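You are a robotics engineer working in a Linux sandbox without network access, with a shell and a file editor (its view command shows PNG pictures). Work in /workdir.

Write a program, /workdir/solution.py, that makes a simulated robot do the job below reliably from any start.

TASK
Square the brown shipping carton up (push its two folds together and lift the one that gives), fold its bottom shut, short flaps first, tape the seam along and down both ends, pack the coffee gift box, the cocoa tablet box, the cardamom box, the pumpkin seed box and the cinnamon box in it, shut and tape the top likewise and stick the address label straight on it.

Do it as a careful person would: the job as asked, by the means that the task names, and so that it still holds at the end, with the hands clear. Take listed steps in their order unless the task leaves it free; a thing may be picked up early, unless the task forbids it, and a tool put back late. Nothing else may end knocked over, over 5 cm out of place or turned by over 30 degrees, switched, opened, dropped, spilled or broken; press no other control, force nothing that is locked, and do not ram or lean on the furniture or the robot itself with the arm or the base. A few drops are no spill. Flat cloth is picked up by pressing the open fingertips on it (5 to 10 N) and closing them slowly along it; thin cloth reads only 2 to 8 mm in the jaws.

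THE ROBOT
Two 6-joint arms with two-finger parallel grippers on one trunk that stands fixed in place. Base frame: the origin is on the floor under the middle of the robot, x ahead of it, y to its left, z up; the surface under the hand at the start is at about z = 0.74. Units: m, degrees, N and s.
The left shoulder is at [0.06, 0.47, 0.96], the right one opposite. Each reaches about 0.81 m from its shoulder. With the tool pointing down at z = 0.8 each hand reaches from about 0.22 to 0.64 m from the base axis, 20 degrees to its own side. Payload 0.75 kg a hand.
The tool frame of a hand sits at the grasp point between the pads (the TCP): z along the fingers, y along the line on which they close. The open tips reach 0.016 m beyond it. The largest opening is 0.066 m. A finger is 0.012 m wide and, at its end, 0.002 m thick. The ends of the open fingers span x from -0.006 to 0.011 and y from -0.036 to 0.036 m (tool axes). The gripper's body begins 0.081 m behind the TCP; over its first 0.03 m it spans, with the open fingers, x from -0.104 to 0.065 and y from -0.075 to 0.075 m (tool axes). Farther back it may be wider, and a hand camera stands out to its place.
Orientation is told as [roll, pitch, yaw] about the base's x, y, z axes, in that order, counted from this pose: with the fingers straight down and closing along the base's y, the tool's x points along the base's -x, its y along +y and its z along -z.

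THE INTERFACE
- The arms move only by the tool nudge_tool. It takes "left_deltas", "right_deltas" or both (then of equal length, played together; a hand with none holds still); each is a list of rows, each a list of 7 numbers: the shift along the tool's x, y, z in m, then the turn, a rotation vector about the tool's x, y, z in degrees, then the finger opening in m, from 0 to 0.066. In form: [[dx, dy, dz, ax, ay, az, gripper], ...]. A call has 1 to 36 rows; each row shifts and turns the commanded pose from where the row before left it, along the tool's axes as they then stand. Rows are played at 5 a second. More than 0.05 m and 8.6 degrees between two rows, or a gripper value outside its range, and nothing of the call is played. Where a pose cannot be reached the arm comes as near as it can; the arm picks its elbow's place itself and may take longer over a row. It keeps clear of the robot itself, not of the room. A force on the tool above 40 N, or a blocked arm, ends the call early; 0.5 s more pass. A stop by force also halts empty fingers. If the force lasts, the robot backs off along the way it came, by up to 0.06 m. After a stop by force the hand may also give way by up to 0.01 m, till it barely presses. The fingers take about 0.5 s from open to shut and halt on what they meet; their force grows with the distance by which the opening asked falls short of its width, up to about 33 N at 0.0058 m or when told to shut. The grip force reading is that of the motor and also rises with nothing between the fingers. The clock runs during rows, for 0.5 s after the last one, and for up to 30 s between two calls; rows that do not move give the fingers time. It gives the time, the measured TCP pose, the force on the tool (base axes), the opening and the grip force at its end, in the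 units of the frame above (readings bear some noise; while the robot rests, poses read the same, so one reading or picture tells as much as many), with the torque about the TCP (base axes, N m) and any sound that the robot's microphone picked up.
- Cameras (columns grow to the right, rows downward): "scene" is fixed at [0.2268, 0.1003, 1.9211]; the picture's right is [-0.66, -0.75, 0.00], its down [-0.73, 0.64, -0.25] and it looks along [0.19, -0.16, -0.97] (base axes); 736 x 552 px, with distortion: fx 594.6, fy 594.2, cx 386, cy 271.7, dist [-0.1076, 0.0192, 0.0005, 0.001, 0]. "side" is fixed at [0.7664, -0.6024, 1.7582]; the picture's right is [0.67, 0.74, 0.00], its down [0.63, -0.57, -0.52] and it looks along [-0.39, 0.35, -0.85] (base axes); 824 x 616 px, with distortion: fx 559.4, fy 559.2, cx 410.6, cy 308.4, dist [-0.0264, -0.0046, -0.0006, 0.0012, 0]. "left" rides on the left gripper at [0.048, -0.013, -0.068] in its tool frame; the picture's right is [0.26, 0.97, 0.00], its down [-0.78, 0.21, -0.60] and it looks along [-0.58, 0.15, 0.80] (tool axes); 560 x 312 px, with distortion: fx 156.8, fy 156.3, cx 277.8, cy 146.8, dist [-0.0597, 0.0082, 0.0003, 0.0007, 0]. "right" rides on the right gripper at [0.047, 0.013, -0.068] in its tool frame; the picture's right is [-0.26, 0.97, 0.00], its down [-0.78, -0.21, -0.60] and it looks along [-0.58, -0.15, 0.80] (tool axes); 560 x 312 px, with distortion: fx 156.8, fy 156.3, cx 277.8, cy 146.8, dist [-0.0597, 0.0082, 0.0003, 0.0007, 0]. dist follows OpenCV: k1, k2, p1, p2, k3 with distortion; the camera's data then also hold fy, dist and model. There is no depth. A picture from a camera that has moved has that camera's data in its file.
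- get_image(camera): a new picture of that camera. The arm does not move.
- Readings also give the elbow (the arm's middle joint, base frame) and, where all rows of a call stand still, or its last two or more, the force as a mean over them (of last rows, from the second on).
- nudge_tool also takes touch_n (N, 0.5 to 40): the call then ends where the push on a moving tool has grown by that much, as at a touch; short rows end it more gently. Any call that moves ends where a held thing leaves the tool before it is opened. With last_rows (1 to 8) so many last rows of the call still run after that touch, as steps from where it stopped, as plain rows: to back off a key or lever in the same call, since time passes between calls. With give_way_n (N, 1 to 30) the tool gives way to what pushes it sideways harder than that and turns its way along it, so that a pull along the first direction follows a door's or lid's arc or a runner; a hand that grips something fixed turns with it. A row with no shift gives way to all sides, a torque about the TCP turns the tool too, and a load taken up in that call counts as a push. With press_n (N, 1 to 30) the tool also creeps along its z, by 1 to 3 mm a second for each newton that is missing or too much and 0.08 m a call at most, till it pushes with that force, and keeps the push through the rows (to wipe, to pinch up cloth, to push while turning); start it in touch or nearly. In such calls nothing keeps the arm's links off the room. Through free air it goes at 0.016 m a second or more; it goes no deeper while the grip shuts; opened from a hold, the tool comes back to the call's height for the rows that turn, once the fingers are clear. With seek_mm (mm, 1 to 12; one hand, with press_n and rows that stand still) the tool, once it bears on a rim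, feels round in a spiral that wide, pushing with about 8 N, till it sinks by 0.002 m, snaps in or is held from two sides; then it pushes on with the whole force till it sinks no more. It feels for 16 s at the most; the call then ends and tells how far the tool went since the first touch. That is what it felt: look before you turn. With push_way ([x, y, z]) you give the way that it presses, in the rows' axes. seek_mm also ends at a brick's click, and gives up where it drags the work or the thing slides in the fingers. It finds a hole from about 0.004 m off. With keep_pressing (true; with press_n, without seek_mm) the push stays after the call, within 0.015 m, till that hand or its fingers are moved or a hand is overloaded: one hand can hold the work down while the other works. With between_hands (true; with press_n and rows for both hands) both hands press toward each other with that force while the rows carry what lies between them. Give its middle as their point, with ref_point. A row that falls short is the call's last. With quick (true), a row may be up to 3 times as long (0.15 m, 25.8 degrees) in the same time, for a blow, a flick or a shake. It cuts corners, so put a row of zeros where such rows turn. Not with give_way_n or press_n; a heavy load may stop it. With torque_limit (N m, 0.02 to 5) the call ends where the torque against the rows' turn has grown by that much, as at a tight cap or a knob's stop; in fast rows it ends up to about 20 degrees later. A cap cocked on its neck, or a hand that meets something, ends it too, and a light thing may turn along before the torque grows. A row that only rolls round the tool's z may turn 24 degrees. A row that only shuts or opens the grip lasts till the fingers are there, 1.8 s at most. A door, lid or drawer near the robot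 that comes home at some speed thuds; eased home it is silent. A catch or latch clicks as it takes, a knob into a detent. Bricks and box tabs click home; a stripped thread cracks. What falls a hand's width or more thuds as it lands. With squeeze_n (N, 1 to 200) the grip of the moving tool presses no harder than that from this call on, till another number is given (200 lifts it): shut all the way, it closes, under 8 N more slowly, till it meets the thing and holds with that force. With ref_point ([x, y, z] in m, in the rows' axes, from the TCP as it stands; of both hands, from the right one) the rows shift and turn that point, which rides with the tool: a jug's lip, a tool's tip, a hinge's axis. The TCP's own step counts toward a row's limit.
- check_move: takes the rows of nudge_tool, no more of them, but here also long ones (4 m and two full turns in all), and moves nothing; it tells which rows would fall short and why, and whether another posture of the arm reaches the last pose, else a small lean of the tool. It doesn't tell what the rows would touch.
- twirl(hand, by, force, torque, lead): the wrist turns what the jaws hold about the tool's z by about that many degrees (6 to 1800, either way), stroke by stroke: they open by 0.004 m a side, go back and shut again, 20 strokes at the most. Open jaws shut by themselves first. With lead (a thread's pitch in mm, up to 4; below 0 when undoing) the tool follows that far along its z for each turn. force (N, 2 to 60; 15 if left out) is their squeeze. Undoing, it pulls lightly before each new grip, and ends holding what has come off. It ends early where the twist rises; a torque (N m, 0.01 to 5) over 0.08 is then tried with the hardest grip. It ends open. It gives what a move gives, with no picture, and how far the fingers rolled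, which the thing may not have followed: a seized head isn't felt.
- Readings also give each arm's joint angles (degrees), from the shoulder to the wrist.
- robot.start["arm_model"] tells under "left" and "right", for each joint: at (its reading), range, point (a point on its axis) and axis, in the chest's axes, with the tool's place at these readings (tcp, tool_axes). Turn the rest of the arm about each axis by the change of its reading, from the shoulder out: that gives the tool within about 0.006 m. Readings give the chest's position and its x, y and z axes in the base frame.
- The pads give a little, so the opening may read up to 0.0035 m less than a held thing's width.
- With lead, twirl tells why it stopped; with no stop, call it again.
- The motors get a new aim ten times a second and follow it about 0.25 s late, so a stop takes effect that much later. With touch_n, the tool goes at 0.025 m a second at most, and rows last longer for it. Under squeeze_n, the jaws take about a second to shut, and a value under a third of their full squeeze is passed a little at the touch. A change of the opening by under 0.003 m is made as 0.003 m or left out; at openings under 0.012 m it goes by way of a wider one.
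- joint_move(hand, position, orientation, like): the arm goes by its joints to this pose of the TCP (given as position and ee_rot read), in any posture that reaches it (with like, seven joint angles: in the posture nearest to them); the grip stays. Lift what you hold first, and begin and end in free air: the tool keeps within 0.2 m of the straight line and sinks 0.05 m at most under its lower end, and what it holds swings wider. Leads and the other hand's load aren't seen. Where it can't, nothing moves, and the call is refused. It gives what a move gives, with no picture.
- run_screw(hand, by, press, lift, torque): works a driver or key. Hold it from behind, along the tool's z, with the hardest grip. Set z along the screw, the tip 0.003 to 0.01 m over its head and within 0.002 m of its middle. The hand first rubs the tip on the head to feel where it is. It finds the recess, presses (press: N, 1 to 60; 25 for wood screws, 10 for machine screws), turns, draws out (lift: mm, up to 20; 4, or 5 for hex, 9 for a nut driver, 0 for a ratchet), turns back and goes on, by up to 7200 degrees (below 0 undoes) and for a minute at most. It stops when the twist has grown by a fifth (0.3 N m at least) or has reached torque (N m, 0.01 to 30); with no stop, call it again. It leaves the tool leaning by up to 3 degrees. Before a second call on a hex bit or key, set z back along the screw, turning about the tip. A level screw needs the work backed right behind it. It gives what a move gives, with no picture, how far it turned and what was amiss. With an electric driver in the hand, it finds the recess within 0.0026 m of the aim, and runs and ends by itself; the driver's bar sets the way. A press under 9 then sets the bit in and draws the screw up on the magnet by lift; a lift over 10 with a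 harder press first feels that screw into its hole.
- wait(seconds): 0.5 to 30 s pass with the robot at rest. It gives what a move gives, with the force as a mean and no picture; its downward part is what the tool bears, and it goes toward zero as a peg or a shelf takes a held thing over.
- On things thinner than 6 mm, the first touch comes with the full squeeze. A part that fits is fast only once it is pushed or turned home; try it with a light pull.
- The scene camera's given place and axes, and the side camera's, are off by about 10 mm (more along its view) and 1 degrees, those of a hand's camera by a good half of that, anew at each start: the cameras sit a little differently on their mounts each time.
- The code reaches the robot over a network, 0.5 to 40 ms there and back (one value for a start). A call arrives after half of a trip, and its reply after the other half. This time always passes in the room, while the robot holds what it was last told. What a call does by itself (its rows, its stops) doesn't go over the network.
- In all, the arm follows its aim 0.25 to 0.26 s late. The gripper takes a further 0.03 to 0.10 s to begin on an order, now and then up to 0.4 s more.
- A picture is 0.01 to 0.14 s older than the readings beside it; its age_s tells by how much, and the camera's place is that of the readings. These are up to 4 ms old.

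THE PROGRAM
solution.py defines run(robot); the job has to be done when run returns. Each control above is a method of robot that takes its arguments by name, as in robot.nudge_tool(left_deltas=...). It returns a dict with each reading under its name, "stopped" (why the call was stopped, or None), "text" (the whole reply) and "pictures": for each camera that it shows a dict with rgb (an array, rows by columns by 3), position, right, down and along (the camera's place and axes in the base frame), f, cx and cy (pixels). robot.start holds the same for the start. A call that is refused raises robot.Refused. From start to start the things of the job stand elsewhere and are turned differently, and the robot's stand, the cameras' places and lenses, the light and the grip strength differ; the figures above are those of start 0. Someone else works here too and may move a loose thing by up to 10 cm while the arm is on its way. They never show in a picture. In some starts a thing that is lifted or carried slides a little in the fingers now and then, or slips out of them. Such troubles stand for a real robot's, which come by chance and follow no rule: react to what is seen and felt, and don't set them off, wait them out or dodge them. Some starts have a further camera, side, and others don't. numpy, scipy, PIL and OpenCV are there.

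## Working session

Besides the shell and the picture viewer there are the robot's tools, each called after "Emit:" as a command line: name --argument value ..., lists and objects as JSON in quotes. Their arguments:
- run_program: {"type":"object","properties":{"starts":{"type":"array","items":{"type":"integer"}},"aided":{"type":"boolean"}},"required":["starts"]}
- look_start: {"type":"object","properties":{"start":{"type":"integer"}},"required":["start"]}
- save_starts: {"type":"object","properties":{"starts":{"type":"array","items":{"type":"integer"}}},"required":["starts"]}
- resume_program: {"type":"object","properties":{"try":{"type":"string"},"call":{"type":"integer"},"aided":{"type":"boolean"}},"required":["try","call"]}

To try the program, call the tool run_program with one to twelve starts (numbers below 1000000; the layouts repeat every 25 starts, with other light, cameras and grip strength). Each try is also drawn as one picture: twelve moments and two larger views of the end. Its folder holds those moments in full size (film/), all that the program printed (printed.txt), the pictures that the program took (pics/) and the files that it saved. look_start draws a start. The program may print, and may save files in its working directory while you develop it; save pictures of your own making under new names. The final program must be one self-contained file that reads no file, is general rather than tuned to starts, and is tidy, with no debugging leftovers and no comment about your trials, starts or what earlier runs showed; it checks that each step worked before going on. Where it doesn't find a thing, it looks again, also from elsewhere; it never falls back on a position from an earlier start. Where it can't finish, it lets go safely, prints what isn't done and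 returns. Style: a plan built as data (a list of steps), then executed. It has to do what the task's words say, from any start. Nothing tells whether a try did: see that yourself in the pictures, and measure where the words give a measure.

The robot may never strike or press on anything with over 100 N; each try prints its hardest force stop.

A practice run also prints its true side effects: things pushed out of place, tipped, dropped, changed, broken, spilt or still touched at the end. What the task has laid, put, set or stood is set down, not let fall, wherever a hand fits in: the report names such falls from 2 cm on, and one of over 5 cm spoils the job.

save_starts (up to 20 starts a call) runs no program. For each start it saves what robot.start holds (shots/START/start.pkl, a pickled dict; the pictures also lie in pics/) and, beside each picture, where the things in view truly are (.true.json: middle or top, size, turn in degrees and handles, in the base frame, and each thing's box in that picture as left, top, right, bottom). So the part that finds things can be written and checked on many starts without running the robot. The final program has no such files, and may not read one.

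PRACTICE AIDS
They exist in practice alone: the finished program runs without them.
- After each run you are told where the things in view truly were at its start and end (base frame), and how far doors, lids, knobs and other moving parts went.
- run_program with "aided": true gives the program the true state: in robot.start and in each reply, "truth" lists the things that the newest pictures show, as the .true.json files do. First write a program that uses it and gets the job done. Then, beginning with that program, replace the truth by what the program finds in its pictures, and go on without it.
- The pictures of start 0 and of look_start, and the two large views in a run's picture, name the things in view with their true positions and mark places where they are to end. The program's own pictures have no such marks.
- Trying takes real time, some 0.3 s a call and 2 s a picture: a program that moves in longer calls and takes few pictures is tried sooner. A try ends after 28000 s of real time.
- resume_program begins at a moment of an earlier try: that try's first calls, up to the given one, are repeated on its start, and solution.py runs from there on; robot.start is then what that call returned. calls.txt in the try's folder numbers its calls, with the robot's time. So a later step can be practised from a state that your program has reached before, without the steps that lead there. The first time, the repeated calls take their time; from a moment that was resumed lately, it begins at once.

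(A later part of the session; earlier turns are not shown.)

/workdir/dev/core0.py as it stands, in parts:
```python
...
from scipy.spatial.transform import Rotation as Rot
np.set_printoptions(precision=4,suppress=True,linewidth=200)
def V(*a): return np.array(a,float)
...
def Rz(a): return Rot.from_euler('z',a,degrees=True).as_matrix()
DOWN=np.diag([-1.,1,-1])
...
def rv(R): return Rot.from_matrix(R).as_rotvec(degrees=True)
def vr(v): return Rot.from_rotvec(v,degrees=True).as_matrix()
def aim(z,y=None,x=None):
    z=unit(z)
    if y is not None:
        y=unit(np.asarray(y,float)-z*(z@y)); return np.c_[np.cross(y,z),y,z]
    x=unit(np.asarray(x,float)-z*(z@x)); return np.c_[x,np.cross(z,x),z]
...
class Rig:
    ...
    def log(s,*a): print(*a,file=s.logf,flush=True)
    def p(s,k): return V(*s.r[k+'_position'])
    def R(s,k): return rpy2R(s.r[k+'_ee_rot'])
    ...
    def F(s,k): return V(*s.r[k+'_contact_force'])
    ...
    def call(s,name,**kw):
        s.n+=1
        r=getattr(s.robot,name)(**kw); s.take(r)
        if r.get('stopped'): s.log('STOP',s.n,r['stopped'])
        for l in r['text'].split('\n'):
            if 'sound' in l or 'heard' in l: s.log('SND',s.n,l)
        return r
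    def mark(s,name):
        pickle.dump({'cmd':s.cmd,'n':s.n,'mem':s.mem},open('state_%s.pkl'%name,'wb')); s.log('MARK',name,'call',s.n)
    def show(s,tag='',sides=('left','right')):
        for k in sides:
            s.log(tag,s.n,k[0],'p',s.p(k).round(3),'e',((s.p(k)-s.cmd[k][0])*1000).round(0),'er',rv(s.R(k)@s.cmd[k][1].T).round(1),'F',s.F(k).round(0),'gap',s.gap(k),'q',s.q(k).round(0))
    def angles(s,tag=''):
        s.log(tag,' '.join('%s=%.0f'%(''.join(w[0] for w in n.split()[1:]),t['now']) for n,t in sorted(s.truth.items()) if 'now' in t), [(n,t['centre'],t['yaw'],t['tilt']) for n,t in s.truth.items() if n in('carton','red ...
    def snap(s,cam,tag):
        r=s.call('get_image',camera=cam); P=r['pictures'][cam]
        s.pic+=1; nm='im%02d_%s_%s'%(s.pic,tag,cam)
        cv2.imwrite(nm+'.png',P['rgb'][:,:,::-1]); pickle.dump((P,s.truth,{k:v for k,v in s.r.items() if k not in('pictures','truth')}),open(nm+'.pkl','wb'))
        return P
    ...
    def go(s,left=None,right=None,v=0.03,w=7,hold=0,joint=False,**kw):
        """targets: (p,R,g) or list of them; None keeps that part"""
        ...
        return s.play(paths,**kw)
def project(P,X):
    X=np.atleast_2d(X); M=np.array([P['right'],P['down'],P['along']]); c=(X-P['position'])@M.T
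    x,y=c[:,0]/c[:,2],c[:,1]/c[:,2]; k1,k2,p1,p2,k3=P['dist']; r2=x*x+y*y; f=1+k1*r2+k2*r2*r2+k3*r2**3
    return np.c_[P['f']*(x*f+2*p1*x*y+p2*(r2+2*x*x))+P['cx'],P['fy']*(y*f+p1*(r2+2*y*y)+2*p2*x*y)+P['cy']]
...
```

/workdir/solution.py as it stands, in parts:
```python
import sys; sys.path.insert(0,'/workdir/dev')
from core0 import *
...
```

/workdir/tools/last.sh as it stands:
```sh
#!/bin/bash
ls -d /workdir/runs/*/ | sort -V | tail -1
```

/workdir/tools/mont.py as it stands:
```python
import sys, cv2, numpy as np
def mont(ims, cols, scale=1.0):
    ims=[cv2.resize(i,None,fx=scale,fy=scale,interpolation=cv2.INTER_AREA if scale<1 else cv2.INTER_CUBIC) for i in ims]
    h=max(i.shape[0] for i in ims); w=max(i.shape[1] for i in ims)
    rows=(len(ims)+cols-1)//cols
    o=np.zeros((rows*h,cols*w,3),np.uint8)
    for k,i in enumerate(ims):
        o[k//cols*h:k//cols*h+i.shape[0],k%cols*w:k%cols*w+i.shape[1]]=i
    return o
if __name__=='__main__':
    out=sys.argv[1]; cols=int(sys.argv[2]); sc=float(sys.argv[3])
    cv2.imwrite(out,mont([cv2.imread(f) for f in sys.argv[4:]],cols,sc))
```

View /workdir/tmp/m.png

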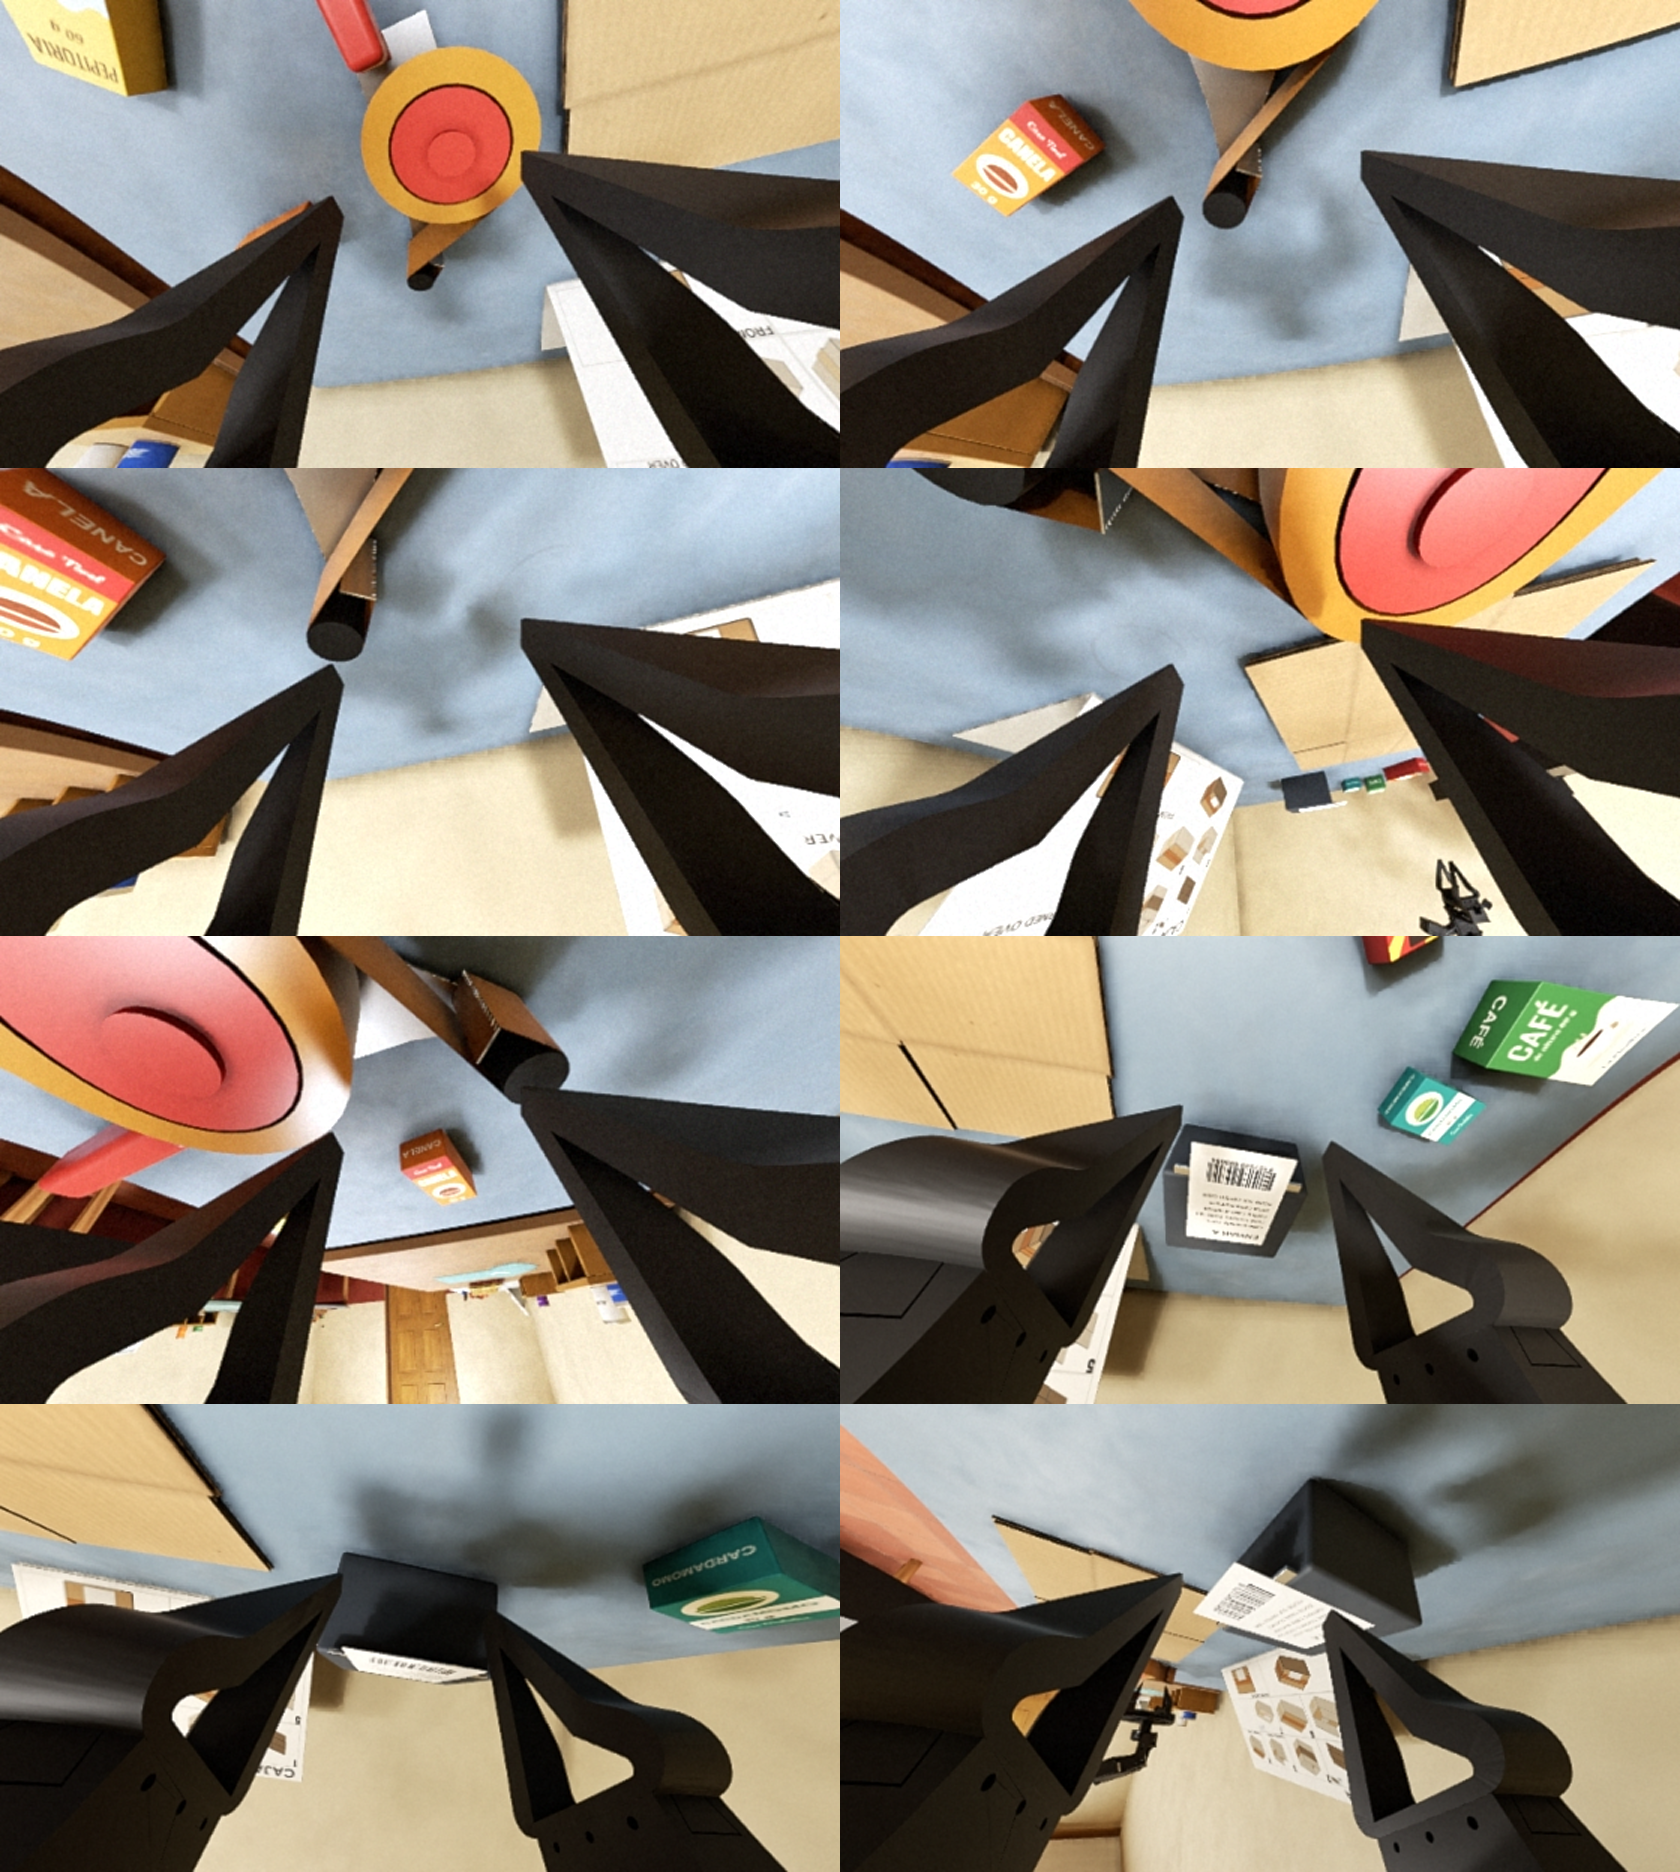

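```bash
cd /workdir; cat > tools/ortho.py <<'EOF'
import sys; sys.path.insert(0,'/workdir/dev')
from core0 import *
def ortho(P,x0,x1,y0,y1,z,res,grid=None):
    xs=np.arange(x1,x0,-res); ys=np.arange(y1,y0,-res)
    X,Y=np.meshgrid(xs,ys,indexing='ij'); uv=project(P,np.c_[X.ravel(),Y.ravel(),np.full(X.size,z)]).reshape(*X.shape,2).astype(np.float32)
    im=cv2.remap(np.ascontiguousarray(P['rgb'][:,:,::-1]),uv[...,0],uv[...,1],cv2.INTER_CUBIC)
    if grid:
        for x in np.arange(np.ceil(x0/grid)*grid,x1,grid):
            r=int((x1-x)/res); im[r,::4]=(255,255,255); cv2.putText(im,'%.2f'%x,(0,r),0,.4,(0,255,255))
        for y in np.arange(np.ceil(y0/grid)*grid,y1,grid):
            c=int((y1-y)/res); im[::4,min(c,im.shape[1]-1)]=(255,255,255); cv2.putText(im,'%.2f'%y,(c,10),0,.4,(0,255,255))
    return im
EOF
python3 - <<'EOF'
import sys; sys.path.insert(0,'/workdir/tools')
from ortho import *
from mont import mont
P=pickle.load(open('runs/004_start0/im01_a_scene.pkl','rb'))[0]
a=ortho(P,0.15,1.1,-0.9,0.8,0.74,0.0015,0.1)
S=pickle.load(open('runs/004_start0/im02_a_side.pkl','rb'))[0]
b=ortho(S,0.3,0.66,-0.53,-0.33,0.794,0.0006,0.02)
c=ortho(P,0.3,0.66,-0.53,-0.33,0.794,0.0006,0.02)
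cv2.imwrite('tmp/a.png',a); cv2.imwrite('tmp/b.png',mont([b,c],2,1.3))
EOF
```

```text
(no output)
```

View /workdir/tmp/a.png

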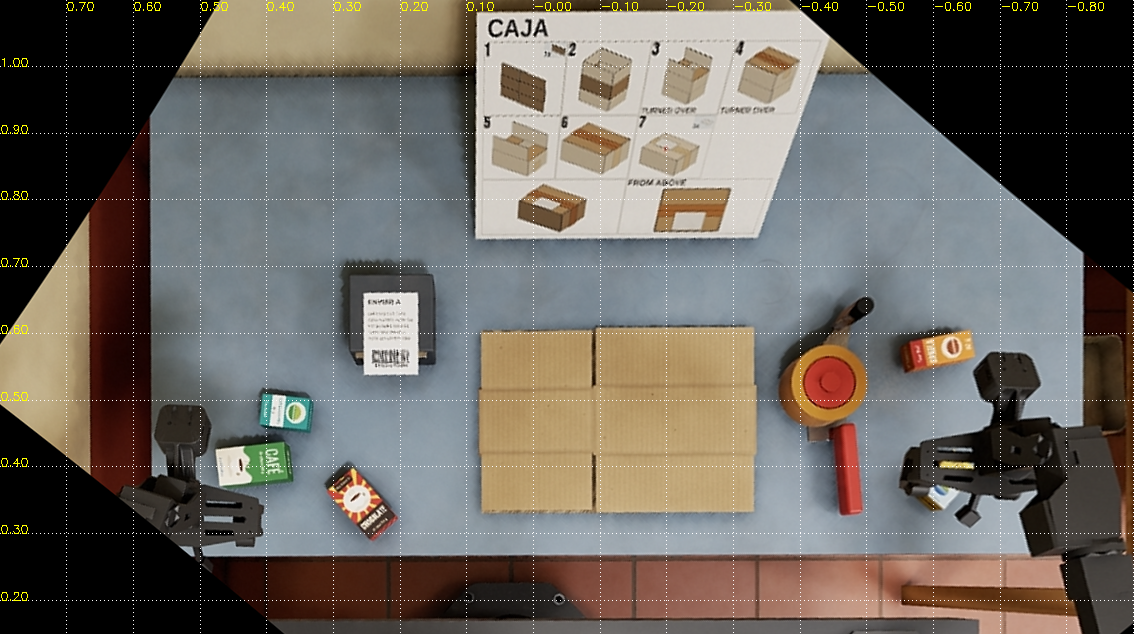

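View /workdir/tmp/b.png

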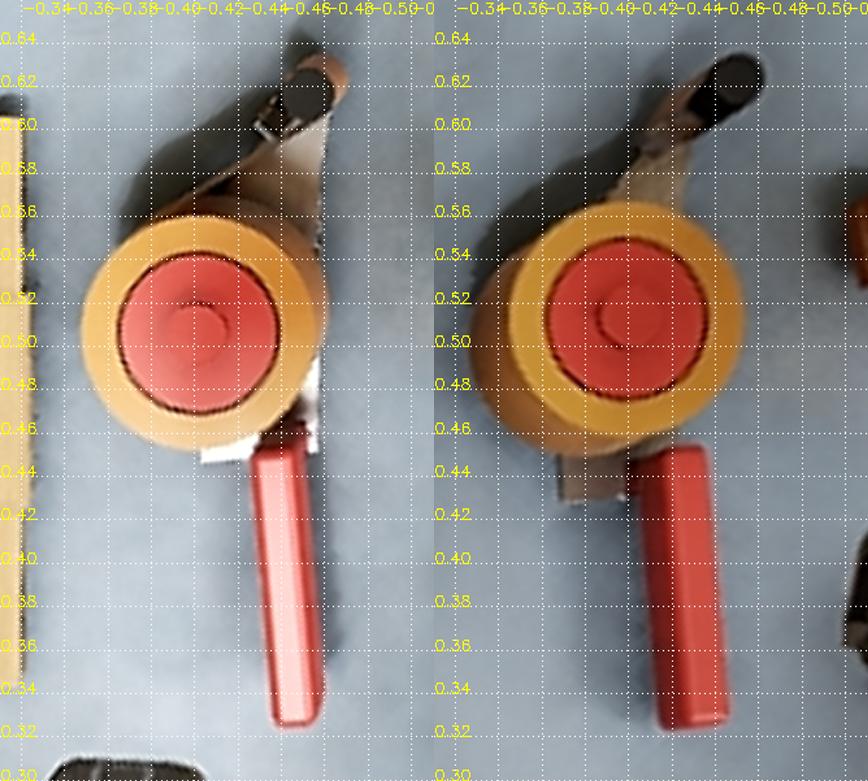

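```bash
cd /workdir; cat >> dev/core0.py <<'EOF'
def tip(p,R,g=None): return (V(*p)-.016*R[:,2],R,g)
EOF
cat > solution.py <<'EOF'
import sys; sys.path.insert(0,'/workdir/dev')
from core0 import *
def run(robot):
    g=Rig(robot)
    RL=aim([0,-.2,-1],x=[0,1,0]); RR=aim([0,.2,-1],x=[0,-1,0])
    g.go(left=tip((.47,.105,.85),RL,.05),right=tip((.47,-.337,.85),RR,.05),joint=True)
    g.go(left=tip((.47,.10,.75),RL),right=tip((.47,-.337,.75),RR),hold=1); g.show('dn')
    g.snap('left','a'); g.snap('right','a')
    for z in (.742,.736,.730):
        g.go(left=tip((.47,.10,z),RL),right=tip((.47,-.337,z),RR),hold=2); g.show('dn')
    g.go(left=tip((.47,.088,.734),RL),right=tip((.47,-.327,.738),RR),hold=2,v=.005); g.show('in')
    g.go(right=tip((.47,-.320,.740),RR),hold=2,v=.005); g.show('in')
    g.snap('side','a'); g.angles()
    for a0,a1 in((0,10),(10,30),(30,60),(60,90),(90,120)):
        g.go(right=[tip((.47,-.155-.165*np.cos(t)+.0*np.sin(t),.740+.160*np.sin(t)),RR) for t in np.radians(np.arange(a0+2.5,a1+1,2.5))],hold=1); g.show('arc%d'%a1)
        g.snap('side','b'); g.angles()
    g.mark('a')
    g.go(right=tip((.47,-.25,.93),RR),v=.01,hold=5); g.snap('side','c'); g.angles()
    g.call('wait',seconds=10); g.snap('side','c'); g.angles()
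EOF
cat > tools/crop.py <<'EOF'
import sys,cv2
from mont import mont
# crop.py cols scale x0 y0 x1 y1 files
cols=int(sys.argv[1]); sc=float(sys.argv[2]); x0,y0,x1,y1=map(int,sys.argv[3:7])
ims=[]
for f in sys.argv[7:]:
    i=cv2.imread(f)
    i=i[y0:y1,x0:x1].copy() if i.shape[0]>400 else cv2.resize(i,(x1-x0,int(312*(x1-x0)/560)),interpolation=cv2.INTER_AREA)
    cv2.putText(i,f.split('/')[-1][2:-4],(2,12),0,.4,(0,255,255)); ims.append(i)
cv2.imwrite('/workdir/tmp/m.png',mont(ims,cols,sc))
EOF
```

```text
(no output)
```

Emit:
run_program --starts '[0]' --aided true

```text
start 0: the program ran to its end; ended at 35 s after 24 calls; force stops 1, the hardest at 40 N; side effects: enc carton right is still touched; enc carton left is still touched; picture: runs/005_start0/film.png
truly, at the start (base frame, m): coffee gift box middle [0.403, 0.417, 0.76], turned -174.0 degrees; brown shipping carton inside top [0.425, -0.035, 0.828], turned -90.0 degrees; cocoa tablet box middle [0.345, 0.258, 0.758], turned -48.0 degrees; cardamom box middle [0.481, 0.371, 0.755], turned 174.0 degrees; pumpkin seed box middle [0.378, -0.599, 0.756], turned -132.0 degrees; cinnamon box middle [0.569, -0.592, 0.754], turned 11.0 degrees; address label middle [0.58, 0.21, 0.815], turned -90.0 degrees; brown shipping carton back bottom flap middle [0.376, -0.205, 0.752], turned to 0.0 degrees (shut 90.0, open 0.0); brown shipping carton left bottom flap middle [0.38, 0.0, 0.749], turned to 0.0 degrees (shut 90.0, open 0.0); brown shipping carton right bottom flap middle [0.38, -0.24, 0.745], turned to -0.0 degrees (shut 90.0, open 0.0); brown shipping carton back wall middle [0.47, -0.205, 0.752], turned to 178.0 degrees (shut 90.0, open 0.0); brown shipping carton right wall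 middle [0.47, -0.24, 0.745], turned to 2.0 degrees (shut 90.0, open 0.0); brown shipping carton front bottom flap middle [0.376, -0.035, 0.742], turned to 0.0 degrees (shut 90.0, open 0.0); brown shipping carton left wall middle [0.47, 0.0, 0.749], turned to 2.0 degrees (shut 90.0, open 0.0); brown shipping carton back top flap middle [0.564, -0.205, 0.752], turned to 0.0 degrees (shut 90.0, open 0.0); brown shipping carton right top flap middle [0.56, -0.24, 0.745], turned to -0.0 degrees (shut 90.0, open 0.0)
truly, at the end (base frame, m): brown shipping carton middle [0.483, 0.001, 0.795], turned -93.0 degrees; coffee gift box middle [0.403, 0.417, 0.76], turned -174.0 degrees; brown shipping carton inside top [0.441, 0.043, 0.873], turned -93.0 degrees; cocoa tablet box middle [0.345, 0.258, 0.758], turned -48.0 degrees; cardamom box middle [0.481, 0.371, 0.755], turned 174.0 degrees; pumpkin seed box middle [0.378, -0.599, 0.756], turned -132.0 degrees; cinnamon box middle [0.569, -0.592, 0.754], turned 11.0 degrees; address label middle [0.58, 0.21, 0.815], turned -90.0 degrees; brown shipping carton left wall middle [0.485, 0.036, 0.786], turned to 2.2 degrees (shut 90.0, open 0.0); brown shipping carton right wall middle [0.472, -0.18, 0.891], turned to 2.2 degrees (shut 90.0, open 0.0); brown shipping carton left top flap middle [0.575, 0.031, 0.786], turned to 0.0 degrees (shut 90.0, open 0.0); brown shipping carton left bottom flap middle [0.395, 0.041, 0.786], turned to 0.0 degrees (shut 90.0, open 0.0); brown shipping carton right top flap middle [0.562, -0.185, 0.891], turned to -0.0 degrees (shut 90.0, open 0.0); brown shipping carton back wall middle [0.474, -0.145, 0.881], turned to 177.8 degrees (shut 90.0, open 0.0); brown shipping carton right bottom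 flap middle [0.382, -0.175, 0.891], turned to -0.0 degrees (shut 90.0, open 0.0); label feeder middle [0.606, 0.21, 0.777], turned -90.0 degrees
truly, parts that move: brown shipping carton back bottom flap turns from 90 (shut) to 0 (open) degrees: 0 at the start, 0 to 0 on the way, 0 at the end; brown shipping carton left bottom flap turns from 90 (shut) to 0 (open) degrees: 0 at the start, 0 to 0 on the way, 0 at the end; brown shipping carton right bottom flap turns from 90 (shut) to 0 (open) degrees: -0 at the start, -0 to -0 on the way, -0 at the end; brown shipping carton back wall turns from 90 (shut) to 0 (open) degrees: 178 at the start, 177.8 to 178 on the way, 177.8 at the end; brown shipping carton right wall turns from 90 (shut) to 0 (open) degrees: 2 at the start, 2 to 2.2 on the way, 2.2 at the end; brown shipping carton front bottom flap turns from 90 (shut) to 0 (open) degrees: 0 at the start, 0 to 0 on the way, 0 at the end; brown shipping carton left wall turns from 90 (shut) to 0 (open) degrees: 2 at the start, 2 to 2.2 on the way, 2.2 at the end; brown shipping carton back top flap turns from 90 (shut) to 0 (open) degrees: 0 at the start, 0 to 0 on the way, 0 at the end
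```

```bash
cd $(/workdir/tools/last.sh); pwd; cat log.txt; python3 /workdir/tools/crop.py 4 1 300 130 660 480 im*.png
```

```text
/workdir/runs/005_start0
dn 2 l p [0.473 0.102 0.772] e [ 3. -2.  6.] er [-0.4 -0.4  0.3] F [-0.  0.  4.] gap 0.05 q [ 39.  49.  70.  11.  54. -57.]
dn 2 r p [ 0.473 -0.337  0.77 ] e [3. 3. 5.] er [ 0.5 -0.7 -0.1] F [3. 1. 4.] gap 0.05 q [ 13.  32. 103.  17.  42. -90.]
dn 5 l p [0.473 0.101 0.765] e [ 3. -2.  7.] er [-0.4 -0.3  0.3] F [-0.  1.  3.] gap 0.05 q [ 39.  49.  70.  11.  53. -57.]
dn 5 r p [ 0.473 -0.336  0.764] e [3. 4. 6.] er [ 0.6 -0.9  0.2] F [-0.  1.  6.] gap 0.05 q [ 13.  33. 103.  18.  41. -91.]
dn 6 l p [0.473 0.101 0.759] e [ 3. -2.  8.] er [-0.4 -0.4  0.3] F [-2.  2.  6.] gap 0.05 q [ 39.  50.  70.  11.  52. -58.]
dn 6 r p [ 0.473 -0.334  0.76 ] e [3. 6. 8.] er [ 0.7 -1.1  0.4] F [-1.  1.  8.] gap 0.05 q [ 13.  34. 103.  18.  40. -91.]
dn 7 l p [0.473 0.101 0.759] e [ 3. -2. 14.] er [-0.5 -0.6 -0.1] F [-4.  5. 14.] gap 0.0504 q [ 39.  50.  70.  11.  52. -58.]
dn 7 r p [ 0.473 -0.334  0.758] e [ 3.  6. 12.] er [ 0.8 -1.2  0.6] F [-6. -1. 14.] gap 0.0493 q [ 13.  34. 103.  18.  40. -91.]
in 8 l p [0.477 0.096 0.76 ] e [ 7.  5. 10.] er [-0.3 -0.8  0.1] F [-11.  14.  10.] gap 0.05 q [ 39.  51.  68.  11.  53. -57.]
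in 8 r p [ 0.473 -0.333  0.758] e [ 3. -2.  5.] er [ 0.4 -0.7 -0.6] F [-6. -6.  5.] gap 0.05 q [ 13.  34. 103.  17.  40. -89.]
in 9 l p [0.477 0.096 0.76 ] e [ 7.  5. 10.] er [-0.3 -0.7  0.3] F [-10.  14.   9.] gap 0.0504 q [ 39.  51.  68.  11.  53. -57.]
in 9 r p [ 0.471 -0.328  0.758] e [ 1. -5.  3.] er [ 0.1 -0.3 -0.5] F [-10.  -8.   4.] gap 0.05 q [ 14.  34. 103.  17.  41. -88.]
 bw=178 lbf=0 ltf=0 lw=2 rbf=-0 rtf=-0 rw=2 [('carton', [0.471, -0.031, 0.742], -91.0, 0), ('red tape gun', [0.478, -0.433, 0.769], 4.0, 0)]
arc10 11 l p [0.477 0.096 0.76 ] e [ 7.  5. 10.] er [-0.2 -0.7  0.3] F [-11.  14.  10.] gap 0.0504 q [ 39.  51.  68.  11.  53. -57.]
arc10 11 r p [ 0.463 -0.326  0.77 ] e [ -7.  -5. -14.] er [-0.3  1.9 -0.7] F [-2. -5. -7.] gap 0.05 q [ 14.  33. 103.  16.  44. -86.]
 bw=178 lbf=0 ltf=0 lw=2 rbf=-0 rtf=-0 rw=2 [('carton', [0.469, -0.03, 0.745], -92.0, 2), ('red tape gun', [0.478, -0.433, 0.769], 4.0, 0)]
arc30 13 l p [0.478 0.097 0.759] e [ 8.  6. 10.] er [-0.2 -0.6  1.3] F [-8. 13. 11.] gap 0.05 q [ 39.  51.  68.  10.  53. -56.]
arc30 13 r p [ 0.468 -0.318  0.82 ] e [ -2. -17. -15.] er [-1.3  1.8 -0.4] F [ -3. -12.  -5.] gap 0.05 q [ 16.  28. 100.  13.  52. -82.]
 bw=178 lbf=0 ltf=0 lw=2 rbf=-0 rtf=-0 rw=2 [('carton', [0.471, -0.028, 0.76], -91.0, 9), ('red tape gun', [0.478, -0.433, 0.769], 4.0, 0)]
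arc60 15 l p [0.481 0.101 0.759] e [11. 10.  9.] er [ 0.  -0.1  3.5] F [-6. 15. 13.] gap 0.0508 q [ 38.  51.  68.  10.  54. -54.]
arc60 15 r p [ 0.489 -0.301  0.884] e [ 19. -60. -10.] er [-3.   0.4 -3.1] F [ -3. -34.   1.] gap 0.05 q [ 18.  25.  90.   9.  63. -73.]
 bw=178 ftf=0 lbf=0 ltf=0 lw=2 rbf=-0 rtf=-0 rw=2 [('carton', [0.48, -0.02, 0.778], -89.0, 18)]
STOP 17 stopped in row 4 (right hand): the arm was blocked (hand on something outside); the commanded pose is now the measured one
arc90 17 l p [0.481 0.102 0.759] e [11. 11.  9.] er [0.1 0.  3.9] F [0. 1. 3.] gap 0.0504 q [ 38.  51.  68.  10.  54. -54.]
arc90 17 r p [ 0.498 -0.298  0.899] e [0. 0. 0.] er [0. 0. 0.] F [5. 1. 2.] gap 0.05 q [ 18.  24.  87.   8.  65. -71.]
 bw=178 ftf=0 lbf=0 ltf=0 lw=2 rbf=-0 rtf=-0 rw=2 [('carton', [0.483, -0.019, 0.782], -87.0, 20)]
STOP 19 stopped in row 6 (right hand): the force on the tool passed its limit at 40 N (the readings are from after the stop); the commanded pose is now the measured one
arc120 19 l p [0.493 0.12  0.759] e [23. 28.  9.] er [1.1 0.3 7. ] F [-4.  6.  2.] gap 0.05 q [ 36.  51.  68.   9.  54. -52.]
arc120 19 r p [ 0.517 -0.276  0.911] e [0. 0. 0.] er [0. 0. 0.] F [11.  3.  2.] gap 0.05 q [ 21.  28.  79.   6.  68. -64.]
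 bw=178 lbf=0 ltf=0 lw=2 rbf=-0 rtf=-0 rw=2 [('carton', [0.497, 0.001, 0.786], -86.0, 22)]
MARK a call 20
 bw=178 lbf=0 ltf=0 lw=2 rbf=-0 rtf=-0 rw=2 [('carton', [0.483, 0.001, 0.795], -93.0, 27)]
 bw=178 lbf=0 ltf=0 lw=2 rbf=-0 rtf=-0 rw=2 [('carton', [0.483, 0.001, 0.795], -93.0, 27)]
```

View /workdir/tmp/m.png

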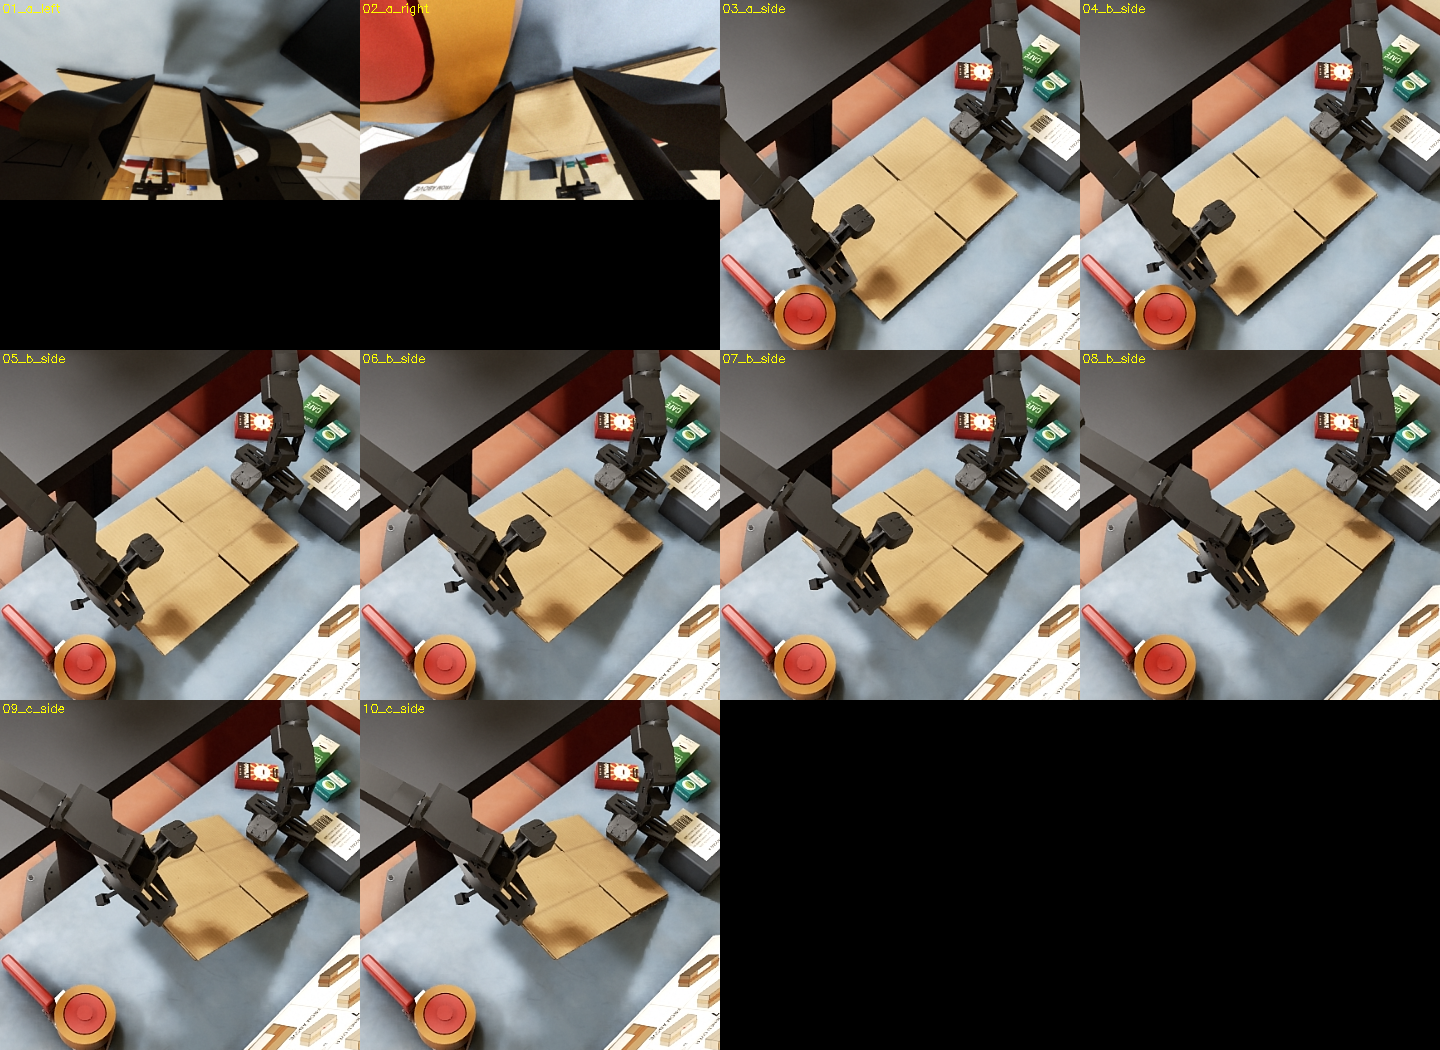

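```bash
cd /workdir; python3 - <<'EOF'
s=open('dev/core0.py').read()
s=s.replace("""'%s=%.0f'%""","""'%s=%.1f'%""").replace("""if 'now' in t), [""","""if 'now' in t and (abs(t['now'])>.05) and n!='carton back wall'), [""")
s=s.replace("[(n,t['centre'],t['yaw'],t['tilt']) for","[(n[:3],t['centre'],t['yaw'],t['tilt']) for")
s=s.replace("def project(P,X):","""def settle(g,n=2,**T):
    for i in range(n):
        g.go(**{k:(g.cmd[k][0]+(t[0]-g.p(k)),vr(rv(t[1]@g.R(k).T))@g.cmd[k][1],None) for k,t in T.items()},hold=1)
def project(P,X):""")
open('dev/core0.py','w').write(s)
EOF
cat > solution.py <<'EOF'
import sys; sys.path.insert(0,'/workdir/dev')
from core0 import *
def run(robot):
    g=Rig(robot)
    g.go(right=(V(.35,-.45,1.0),DOWN),left=(V(.3,.4,1.0),DOWN)); g.snap('scene','a')
    def frame():
        t=g.truth['carton']; c=V(*t['centre']); c[2]=0; return c,Rz(t['yaw']+90)
    for name,ll,lr,ax,op in (('A',0,0,'y',0),('B',25,-5,'x',.04),('C',-8,10,'x',.04),('D',0,0,'x',.04)):
        c,M=frame()
        zl=[0,-np.sin(np.radians(ll)),-np.cos(np.radians(ll))]; zr=[0,np.sin(np.radians(lr)),-np.cos(np.radians(lr))]
        RL=M@(aim(zl,x=[0,1,0]) if ax=='x' else aim(zl,x=[-1,0,0])); RR=M@(aim(zr,x=[0,-1,0]) if ax=='x' else aim(zr,x=[-1,0,0]))
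        L=lambda d,z:tip(c+M@V(0,.12+d,z),RL,op); R=lambda d,z:tip(c+M@V(0,-.29-d,z),RR,op)
        g.go(left=L(.02,.85),right=R(.015,.85),joint=True)
        g.go(left=L(.02,.738),right=R(.015,.740),hold=1); g.show(name)
        for d in (0.0,-.008,-.016):
            g.go(left=L(d,.737),right=R(d,.742),v=.004,hold=3); g.angles('  push%.3f F %.0f %.0f'%(d,g.F('left')[1],g.F('right')[1]))
        for z in (.748,.756,.764,.772):
            g.go(right=R(-.022,z),v=.004,hold=3); g.angles('  lift%.3f z%.3f F %.0f %.0f'%(z,g.p('right')[2],g.F('left')[1],g.F('right')[1]))
        g.go(right=R(-.01,.74),v=.004)
        g.go(left=[L(.02,.745),L(.02,.85)],right=[R(.012,.745),R(.012,.85)],v=.02); g.angles('  rel')
EOF
```

```text
(no output)
```

Emit:
run_program --starts '[0]' --aided true

```text
start 0: the program crashed; ended at 3 s after 2 calls; force stops 0; side effects: none; picture: runs/006_start0/film.png
truly, at the start (base frame, m): coffee gift box middle [0.403, 0.417, 0.76], turned -174.0 degrees; brown shipping carton inside top [0.425, -0.035, 0.828], turned -90.0 degrees; cocoa tablet box middle [0.345, 0.258, 0.758], turned -48.0 degrees; cardamom box middle [0.481, 0.371, 0.755], turned 174.0 degrees; pumpkin seed box middle [0.378, -0.599, 0.756], turned -132.0 degrees; cinnamon box middle [0.569, -0.592, 0.754], turned 11.0 degrees; address label middle [0.58, 0.21, 0.815], turned -90.0 degrees; brown shipping carton back bottom flap middle [0.376, -0.205, 0.752], turned to 0.0 degrees (shut 90.0, open 0.0); brown shipping carton left bottom flap middle [0.38, 0.0, 0.749], turned to 0.0 degrees (shut 90.0, open 0.0); brown shipping carton right bottom flap middle [0.38, -0.24, 0.745], turned to -0.0 degrees (shut 90.0, open 0.0); brown shipping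 carton back wall middle [0.47, -0.205, 0.752], turned to 178.0 degrees (shut 90.0, open 0.0); brown shipping carton right wall middle [0.47, -0.24, 0.745], turned to 2.0 degrees (shut 90.0, open 0.0); brown shipping carton front bottom flap middle [0.376, -0.035, 0.742], turned to 0.0 degrees (shut 90.0, open 0.0); brown shipping carton left wall middle [0.47, 0.0, 0.749], turned to 2.0 degrees (shut 90.0, open 0.0); brown shipping carton back top flap middle [0.564, -0.205, 0.752], turned to 0.0 degrees (shut 90.0, open 0.0); brown shipping carton right top flap middle [0.56, -0.24, 0.745], turned to -0.0 degrees (shut 90.0, open 0.0)
truly, at the end (base frame, m): coffee gift box middle [0.403, 0.417, 0.76], turned -174.0 degrees; brown shipping carton inside top [0.425, -0.035, 0.828], turned -90.0 degrees; cocoa tablet box middle [0.345, 0.258, 0.758], turned -48.0 degrees; cardamom box middle [0.481, 0.371, 0.755], turned 174.0 degrees; pumpkin seed box middle [0.378, -0.599, 0.756], turned -132.0 degrees; cinnamon box middle [0.569, -0.592, 0.754], turned 11.0 degrees; address label middle [0.58, 0.21, 0.815], turned -90.0 degrees; red tape gun middle [0.479, -0.428, 0.769], turned 5.0 degrees; brown shipping carton right bottom flap middle [0.38, -0.24, 0.745], turned to -0.0 degrees (shut 90.0, open 0.0); brown shipping carton back bottom flap middle [0.376, -0.205, 0.752], turned to 0.0 degrees (shut 90.0, open 0.0); brown shipping carton right wall middle [0.47, -0.24, 0.745], turned to 2.0 degrees (shut 90.0, open 0.0); brown shipping carton back wall middle [0.47, -0.205, 0.752], turned to 178.0 degrees (shut 90.0, open 0.0); brown shipping carton right top flap middle [0.56, -0.24, 0.745], turned to -0.0 degrees (shut 90.0, open 0.0); brown shipping carton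 back top flap middle [0.564, -0.205, 0.752], turned to 0.0 degrees (shut 90.0, open 0.0); label feeder middle [0.606, 0.21, 0.777], turned -90.0 degrees
truly, parts that move: brown shipping carton back bottom flap turns from 90 (shut) to 0 (open) degrees: 0 at the start, 0 to 0 on the way, 0 at the end; brown shipping carton left bottom flap turns from 90 (shut) to 0 (open) degrees: 0 at the start, 0 to 0 on the way, 0 at the end; brown shipping carton right bottom flap turns from 90 (shut) to 0 (open) degrees: -0 at the start, -0 to -0 on the way, -0 at the end; brown shipping carton back wall turns from 90 (shut) to 0 (open) degrees: 178 at the start, 178 to 178 on the way, 178 at the end; brown shipping carton right wall turns from 90 (shut) to 0 (open) degrees: 2 at the start, 2 to 2 on the way, 2 at the end; brown shipping carton front bottom flap turns from 90 (shut) to 0 (open) degrees: 0 at the start, 0 to 0 on the way, 0 at the end; brown shipping carton left wall turns from 90 (shut) to 0 (open) degrees: 2 at the start, 2 to 2 on the way, 2 at the end; brown shipping carton back top flap turns from 90 (shut) to 0 (open) degrees: 0 at the start, 0 to 0 on the way, 0 at the end
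Traceback (most recent call last):
  File "solution.py", line 9, in run
    c,M=frame()
        ~~~~~^^
  File "solution.py", line 7, in frame
    t=g.truth['carton']; c=V(*t['centre']); c[2]=0; return c,Rz(t['yaw']+90)
      ~~~~~~~^^^^^^^^^^
KeyError: 'carton'
```

```bash
cd $(/workdir/tools/last.sh); pwd; sed "s/, ('red.*//" log.txt | cut -c1-150
```

```text
/workdir/runs/006_start0
```

```bash
cd /workdir; cat > dev/truth.py <<'EOF'
"""development only: the carton's full pose from the aided truth"""
import numpy as np
from scipy.spatial.transform import Rotation as Rot
from scipy.optimize import least_squares
def carton_truth(T):
    T={k.replace('brown shipping ',''):v for k,v in T.items()}
    th=None
    for n in('right wall','left wall','back wall'):
        if 'carton '+n in T: th=T['carton '+n]['now']; th=180-th if n=='back wall' else th; break
    def model(th):
        t=np.radians(th); d=np.array([0,-np.cos(t),np.sin(t)]); nr=np.array([0,-np.sin(t),-np.cos(t)]); z0=.0015; h=.0018
        A=np.array([0,-.12,z0]); B=np.array([0,.12,z0]); C=A+.17*d; D=B+.17*d; X=np.array([1.,0,0]); Y=np.array([0,1.,0])
        W={'front':(np.zeros(3),.051,Y),'back':((C+D)/2+[0,0,h],.051,-Y),'right':(A+.085*d+h*nr,.047,-d),'left':(B+.085*d-h*nr,.047,d)}
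        P=[];Q=[]
        def add(a,b): P.append(a);Q.append(b)
        def addv(a,b): VP.append(a);VQ.append(b)
        VP=[];VQ=[]
        if 'carton' in T: add(np.zeros(3),T['carton']['centre'])
        if 'carton inside' in T: add(np.array([-.045,0,.0865]),T['carton inside']['top'])
        for n,(c,x,ax) in W.items():
            t=T.get('carton %s wall'%n)
            if t: add(c,t['centre']); add({'right':A,'back':C,'left':D}[n],t['pivot']); addv(-X,t['axis'])
            for e,s in(('bottom',-1),('top',1)):
                t=T.get('carton %s %s flap'%(n,e))
                if t: add(c+s*x*X,t['pivot']); addv(-s*ax,t['axis'])
        return map(np.array,(P,Q,VP,VQ))
    def fit(th):
        P,Q,VP,VQ=model(th)
        if len(P)<2 or len(VP)<1: return None
        R=Rot.align_vectors(np.r_[Q-Q.mean(0),VQ*.1],np.r_[P-P.mean(0),VP*.1])[0].as_matrix(); t=Q.mean(0)-R@P.mean(0)
        return np.abs(P@R.T+t-Q).mean()+.1*np.abs(VP@R.T-VQ).mean(),R,t,th
    F=[f for f in map(fit,[th] if th is not None else np.arange(2,178,1.)) if f]
    if not F: return None
    e,R,t,th=min(F,key=lambda f:f[0])
    fl={''.join(w[0] for w in n.split()[1:3]):v['now'] for n,v in T.items() if n.endswith('flap')}
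    c=t+R@np.array([0,-.085*np.cos(np.radians(th)),.0015+.085*np.sin(np.radians(th))])
    return dict(R=R,t=t,c=c,th=th,fl=fl,err=e)
def describe(T):
    C=carton_truth(T); s=''
    if C:
        R=C['R']; s='th=%.1f c=%s top=%s long=%s '%(C['th'],C['c'].round(3),R[:,0].round(2),R[:,1].round(2))+' '.join('%s=%.0f'%(k,v) for k,v in sorted(C['fl'].items(),key=lambda kv:kv[0][::-1]) if abs(v)>.5 or C['th']>20)
    return s
EOF
python3 - <<'EOF'
s=open('/workdir/dev/core0.py').read()
a=s.index("    def angles(s"); b=s.index("    def snap(s")
s=s[:a]+"    def angles(s,tag=''):\n        s.log(tag,describe(s.truth))\n"+s[b:]
s=s.replace("np.set_printoptions","from truth import *\nnp.set_printoptions")
open('/workdir/dev/core0.py','w').write(s)
s=open('/workdir/solution.py').read()
s=s.replace("t=g.truth['carton']; c=V(*t['centre']); c[2]=0; return c,Rz(t['yaw']+90)","C=carton_truth(g.truth); c=C['t'].copy(); c[2]=0; return c,Rz(np.degrees(np.arctan2(C['R'][1,0],C['R'][0,0])))")
open('/workdir/solution.py','w').write(s)
import sys; sys.path.insert(0,'/workdir/dev')
from core0 import *
import glob
for f in sorted(glob.glob('/workdir/runs/005_start0/im*side.pkl'))[::3]:
    T=pickle.load(open(f,'rb'))[1]; print(describe(T),carton_truth(T)['err'])
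EOF
```

```text
th=2.0 c=[ 0.47  -0.116  0.747] top=[ 1.   -0.01 -0.  ] long=[ 0.01  1.   -0.  ]  0.00037727984807172884
th=2.1 c=[ 0.482 -0.1    0.809] top=[ 1.    0.02 -0.  ] long=[-0.02  0.95 -0.3 ]  0.0004052445981619117
th=2.2 c=[ 0.479 -0.072  0.838] top=[ 1.   -0.05  0.  ] long=[ 0.05  0.89 -0.45]  0.0005662877716835785
```

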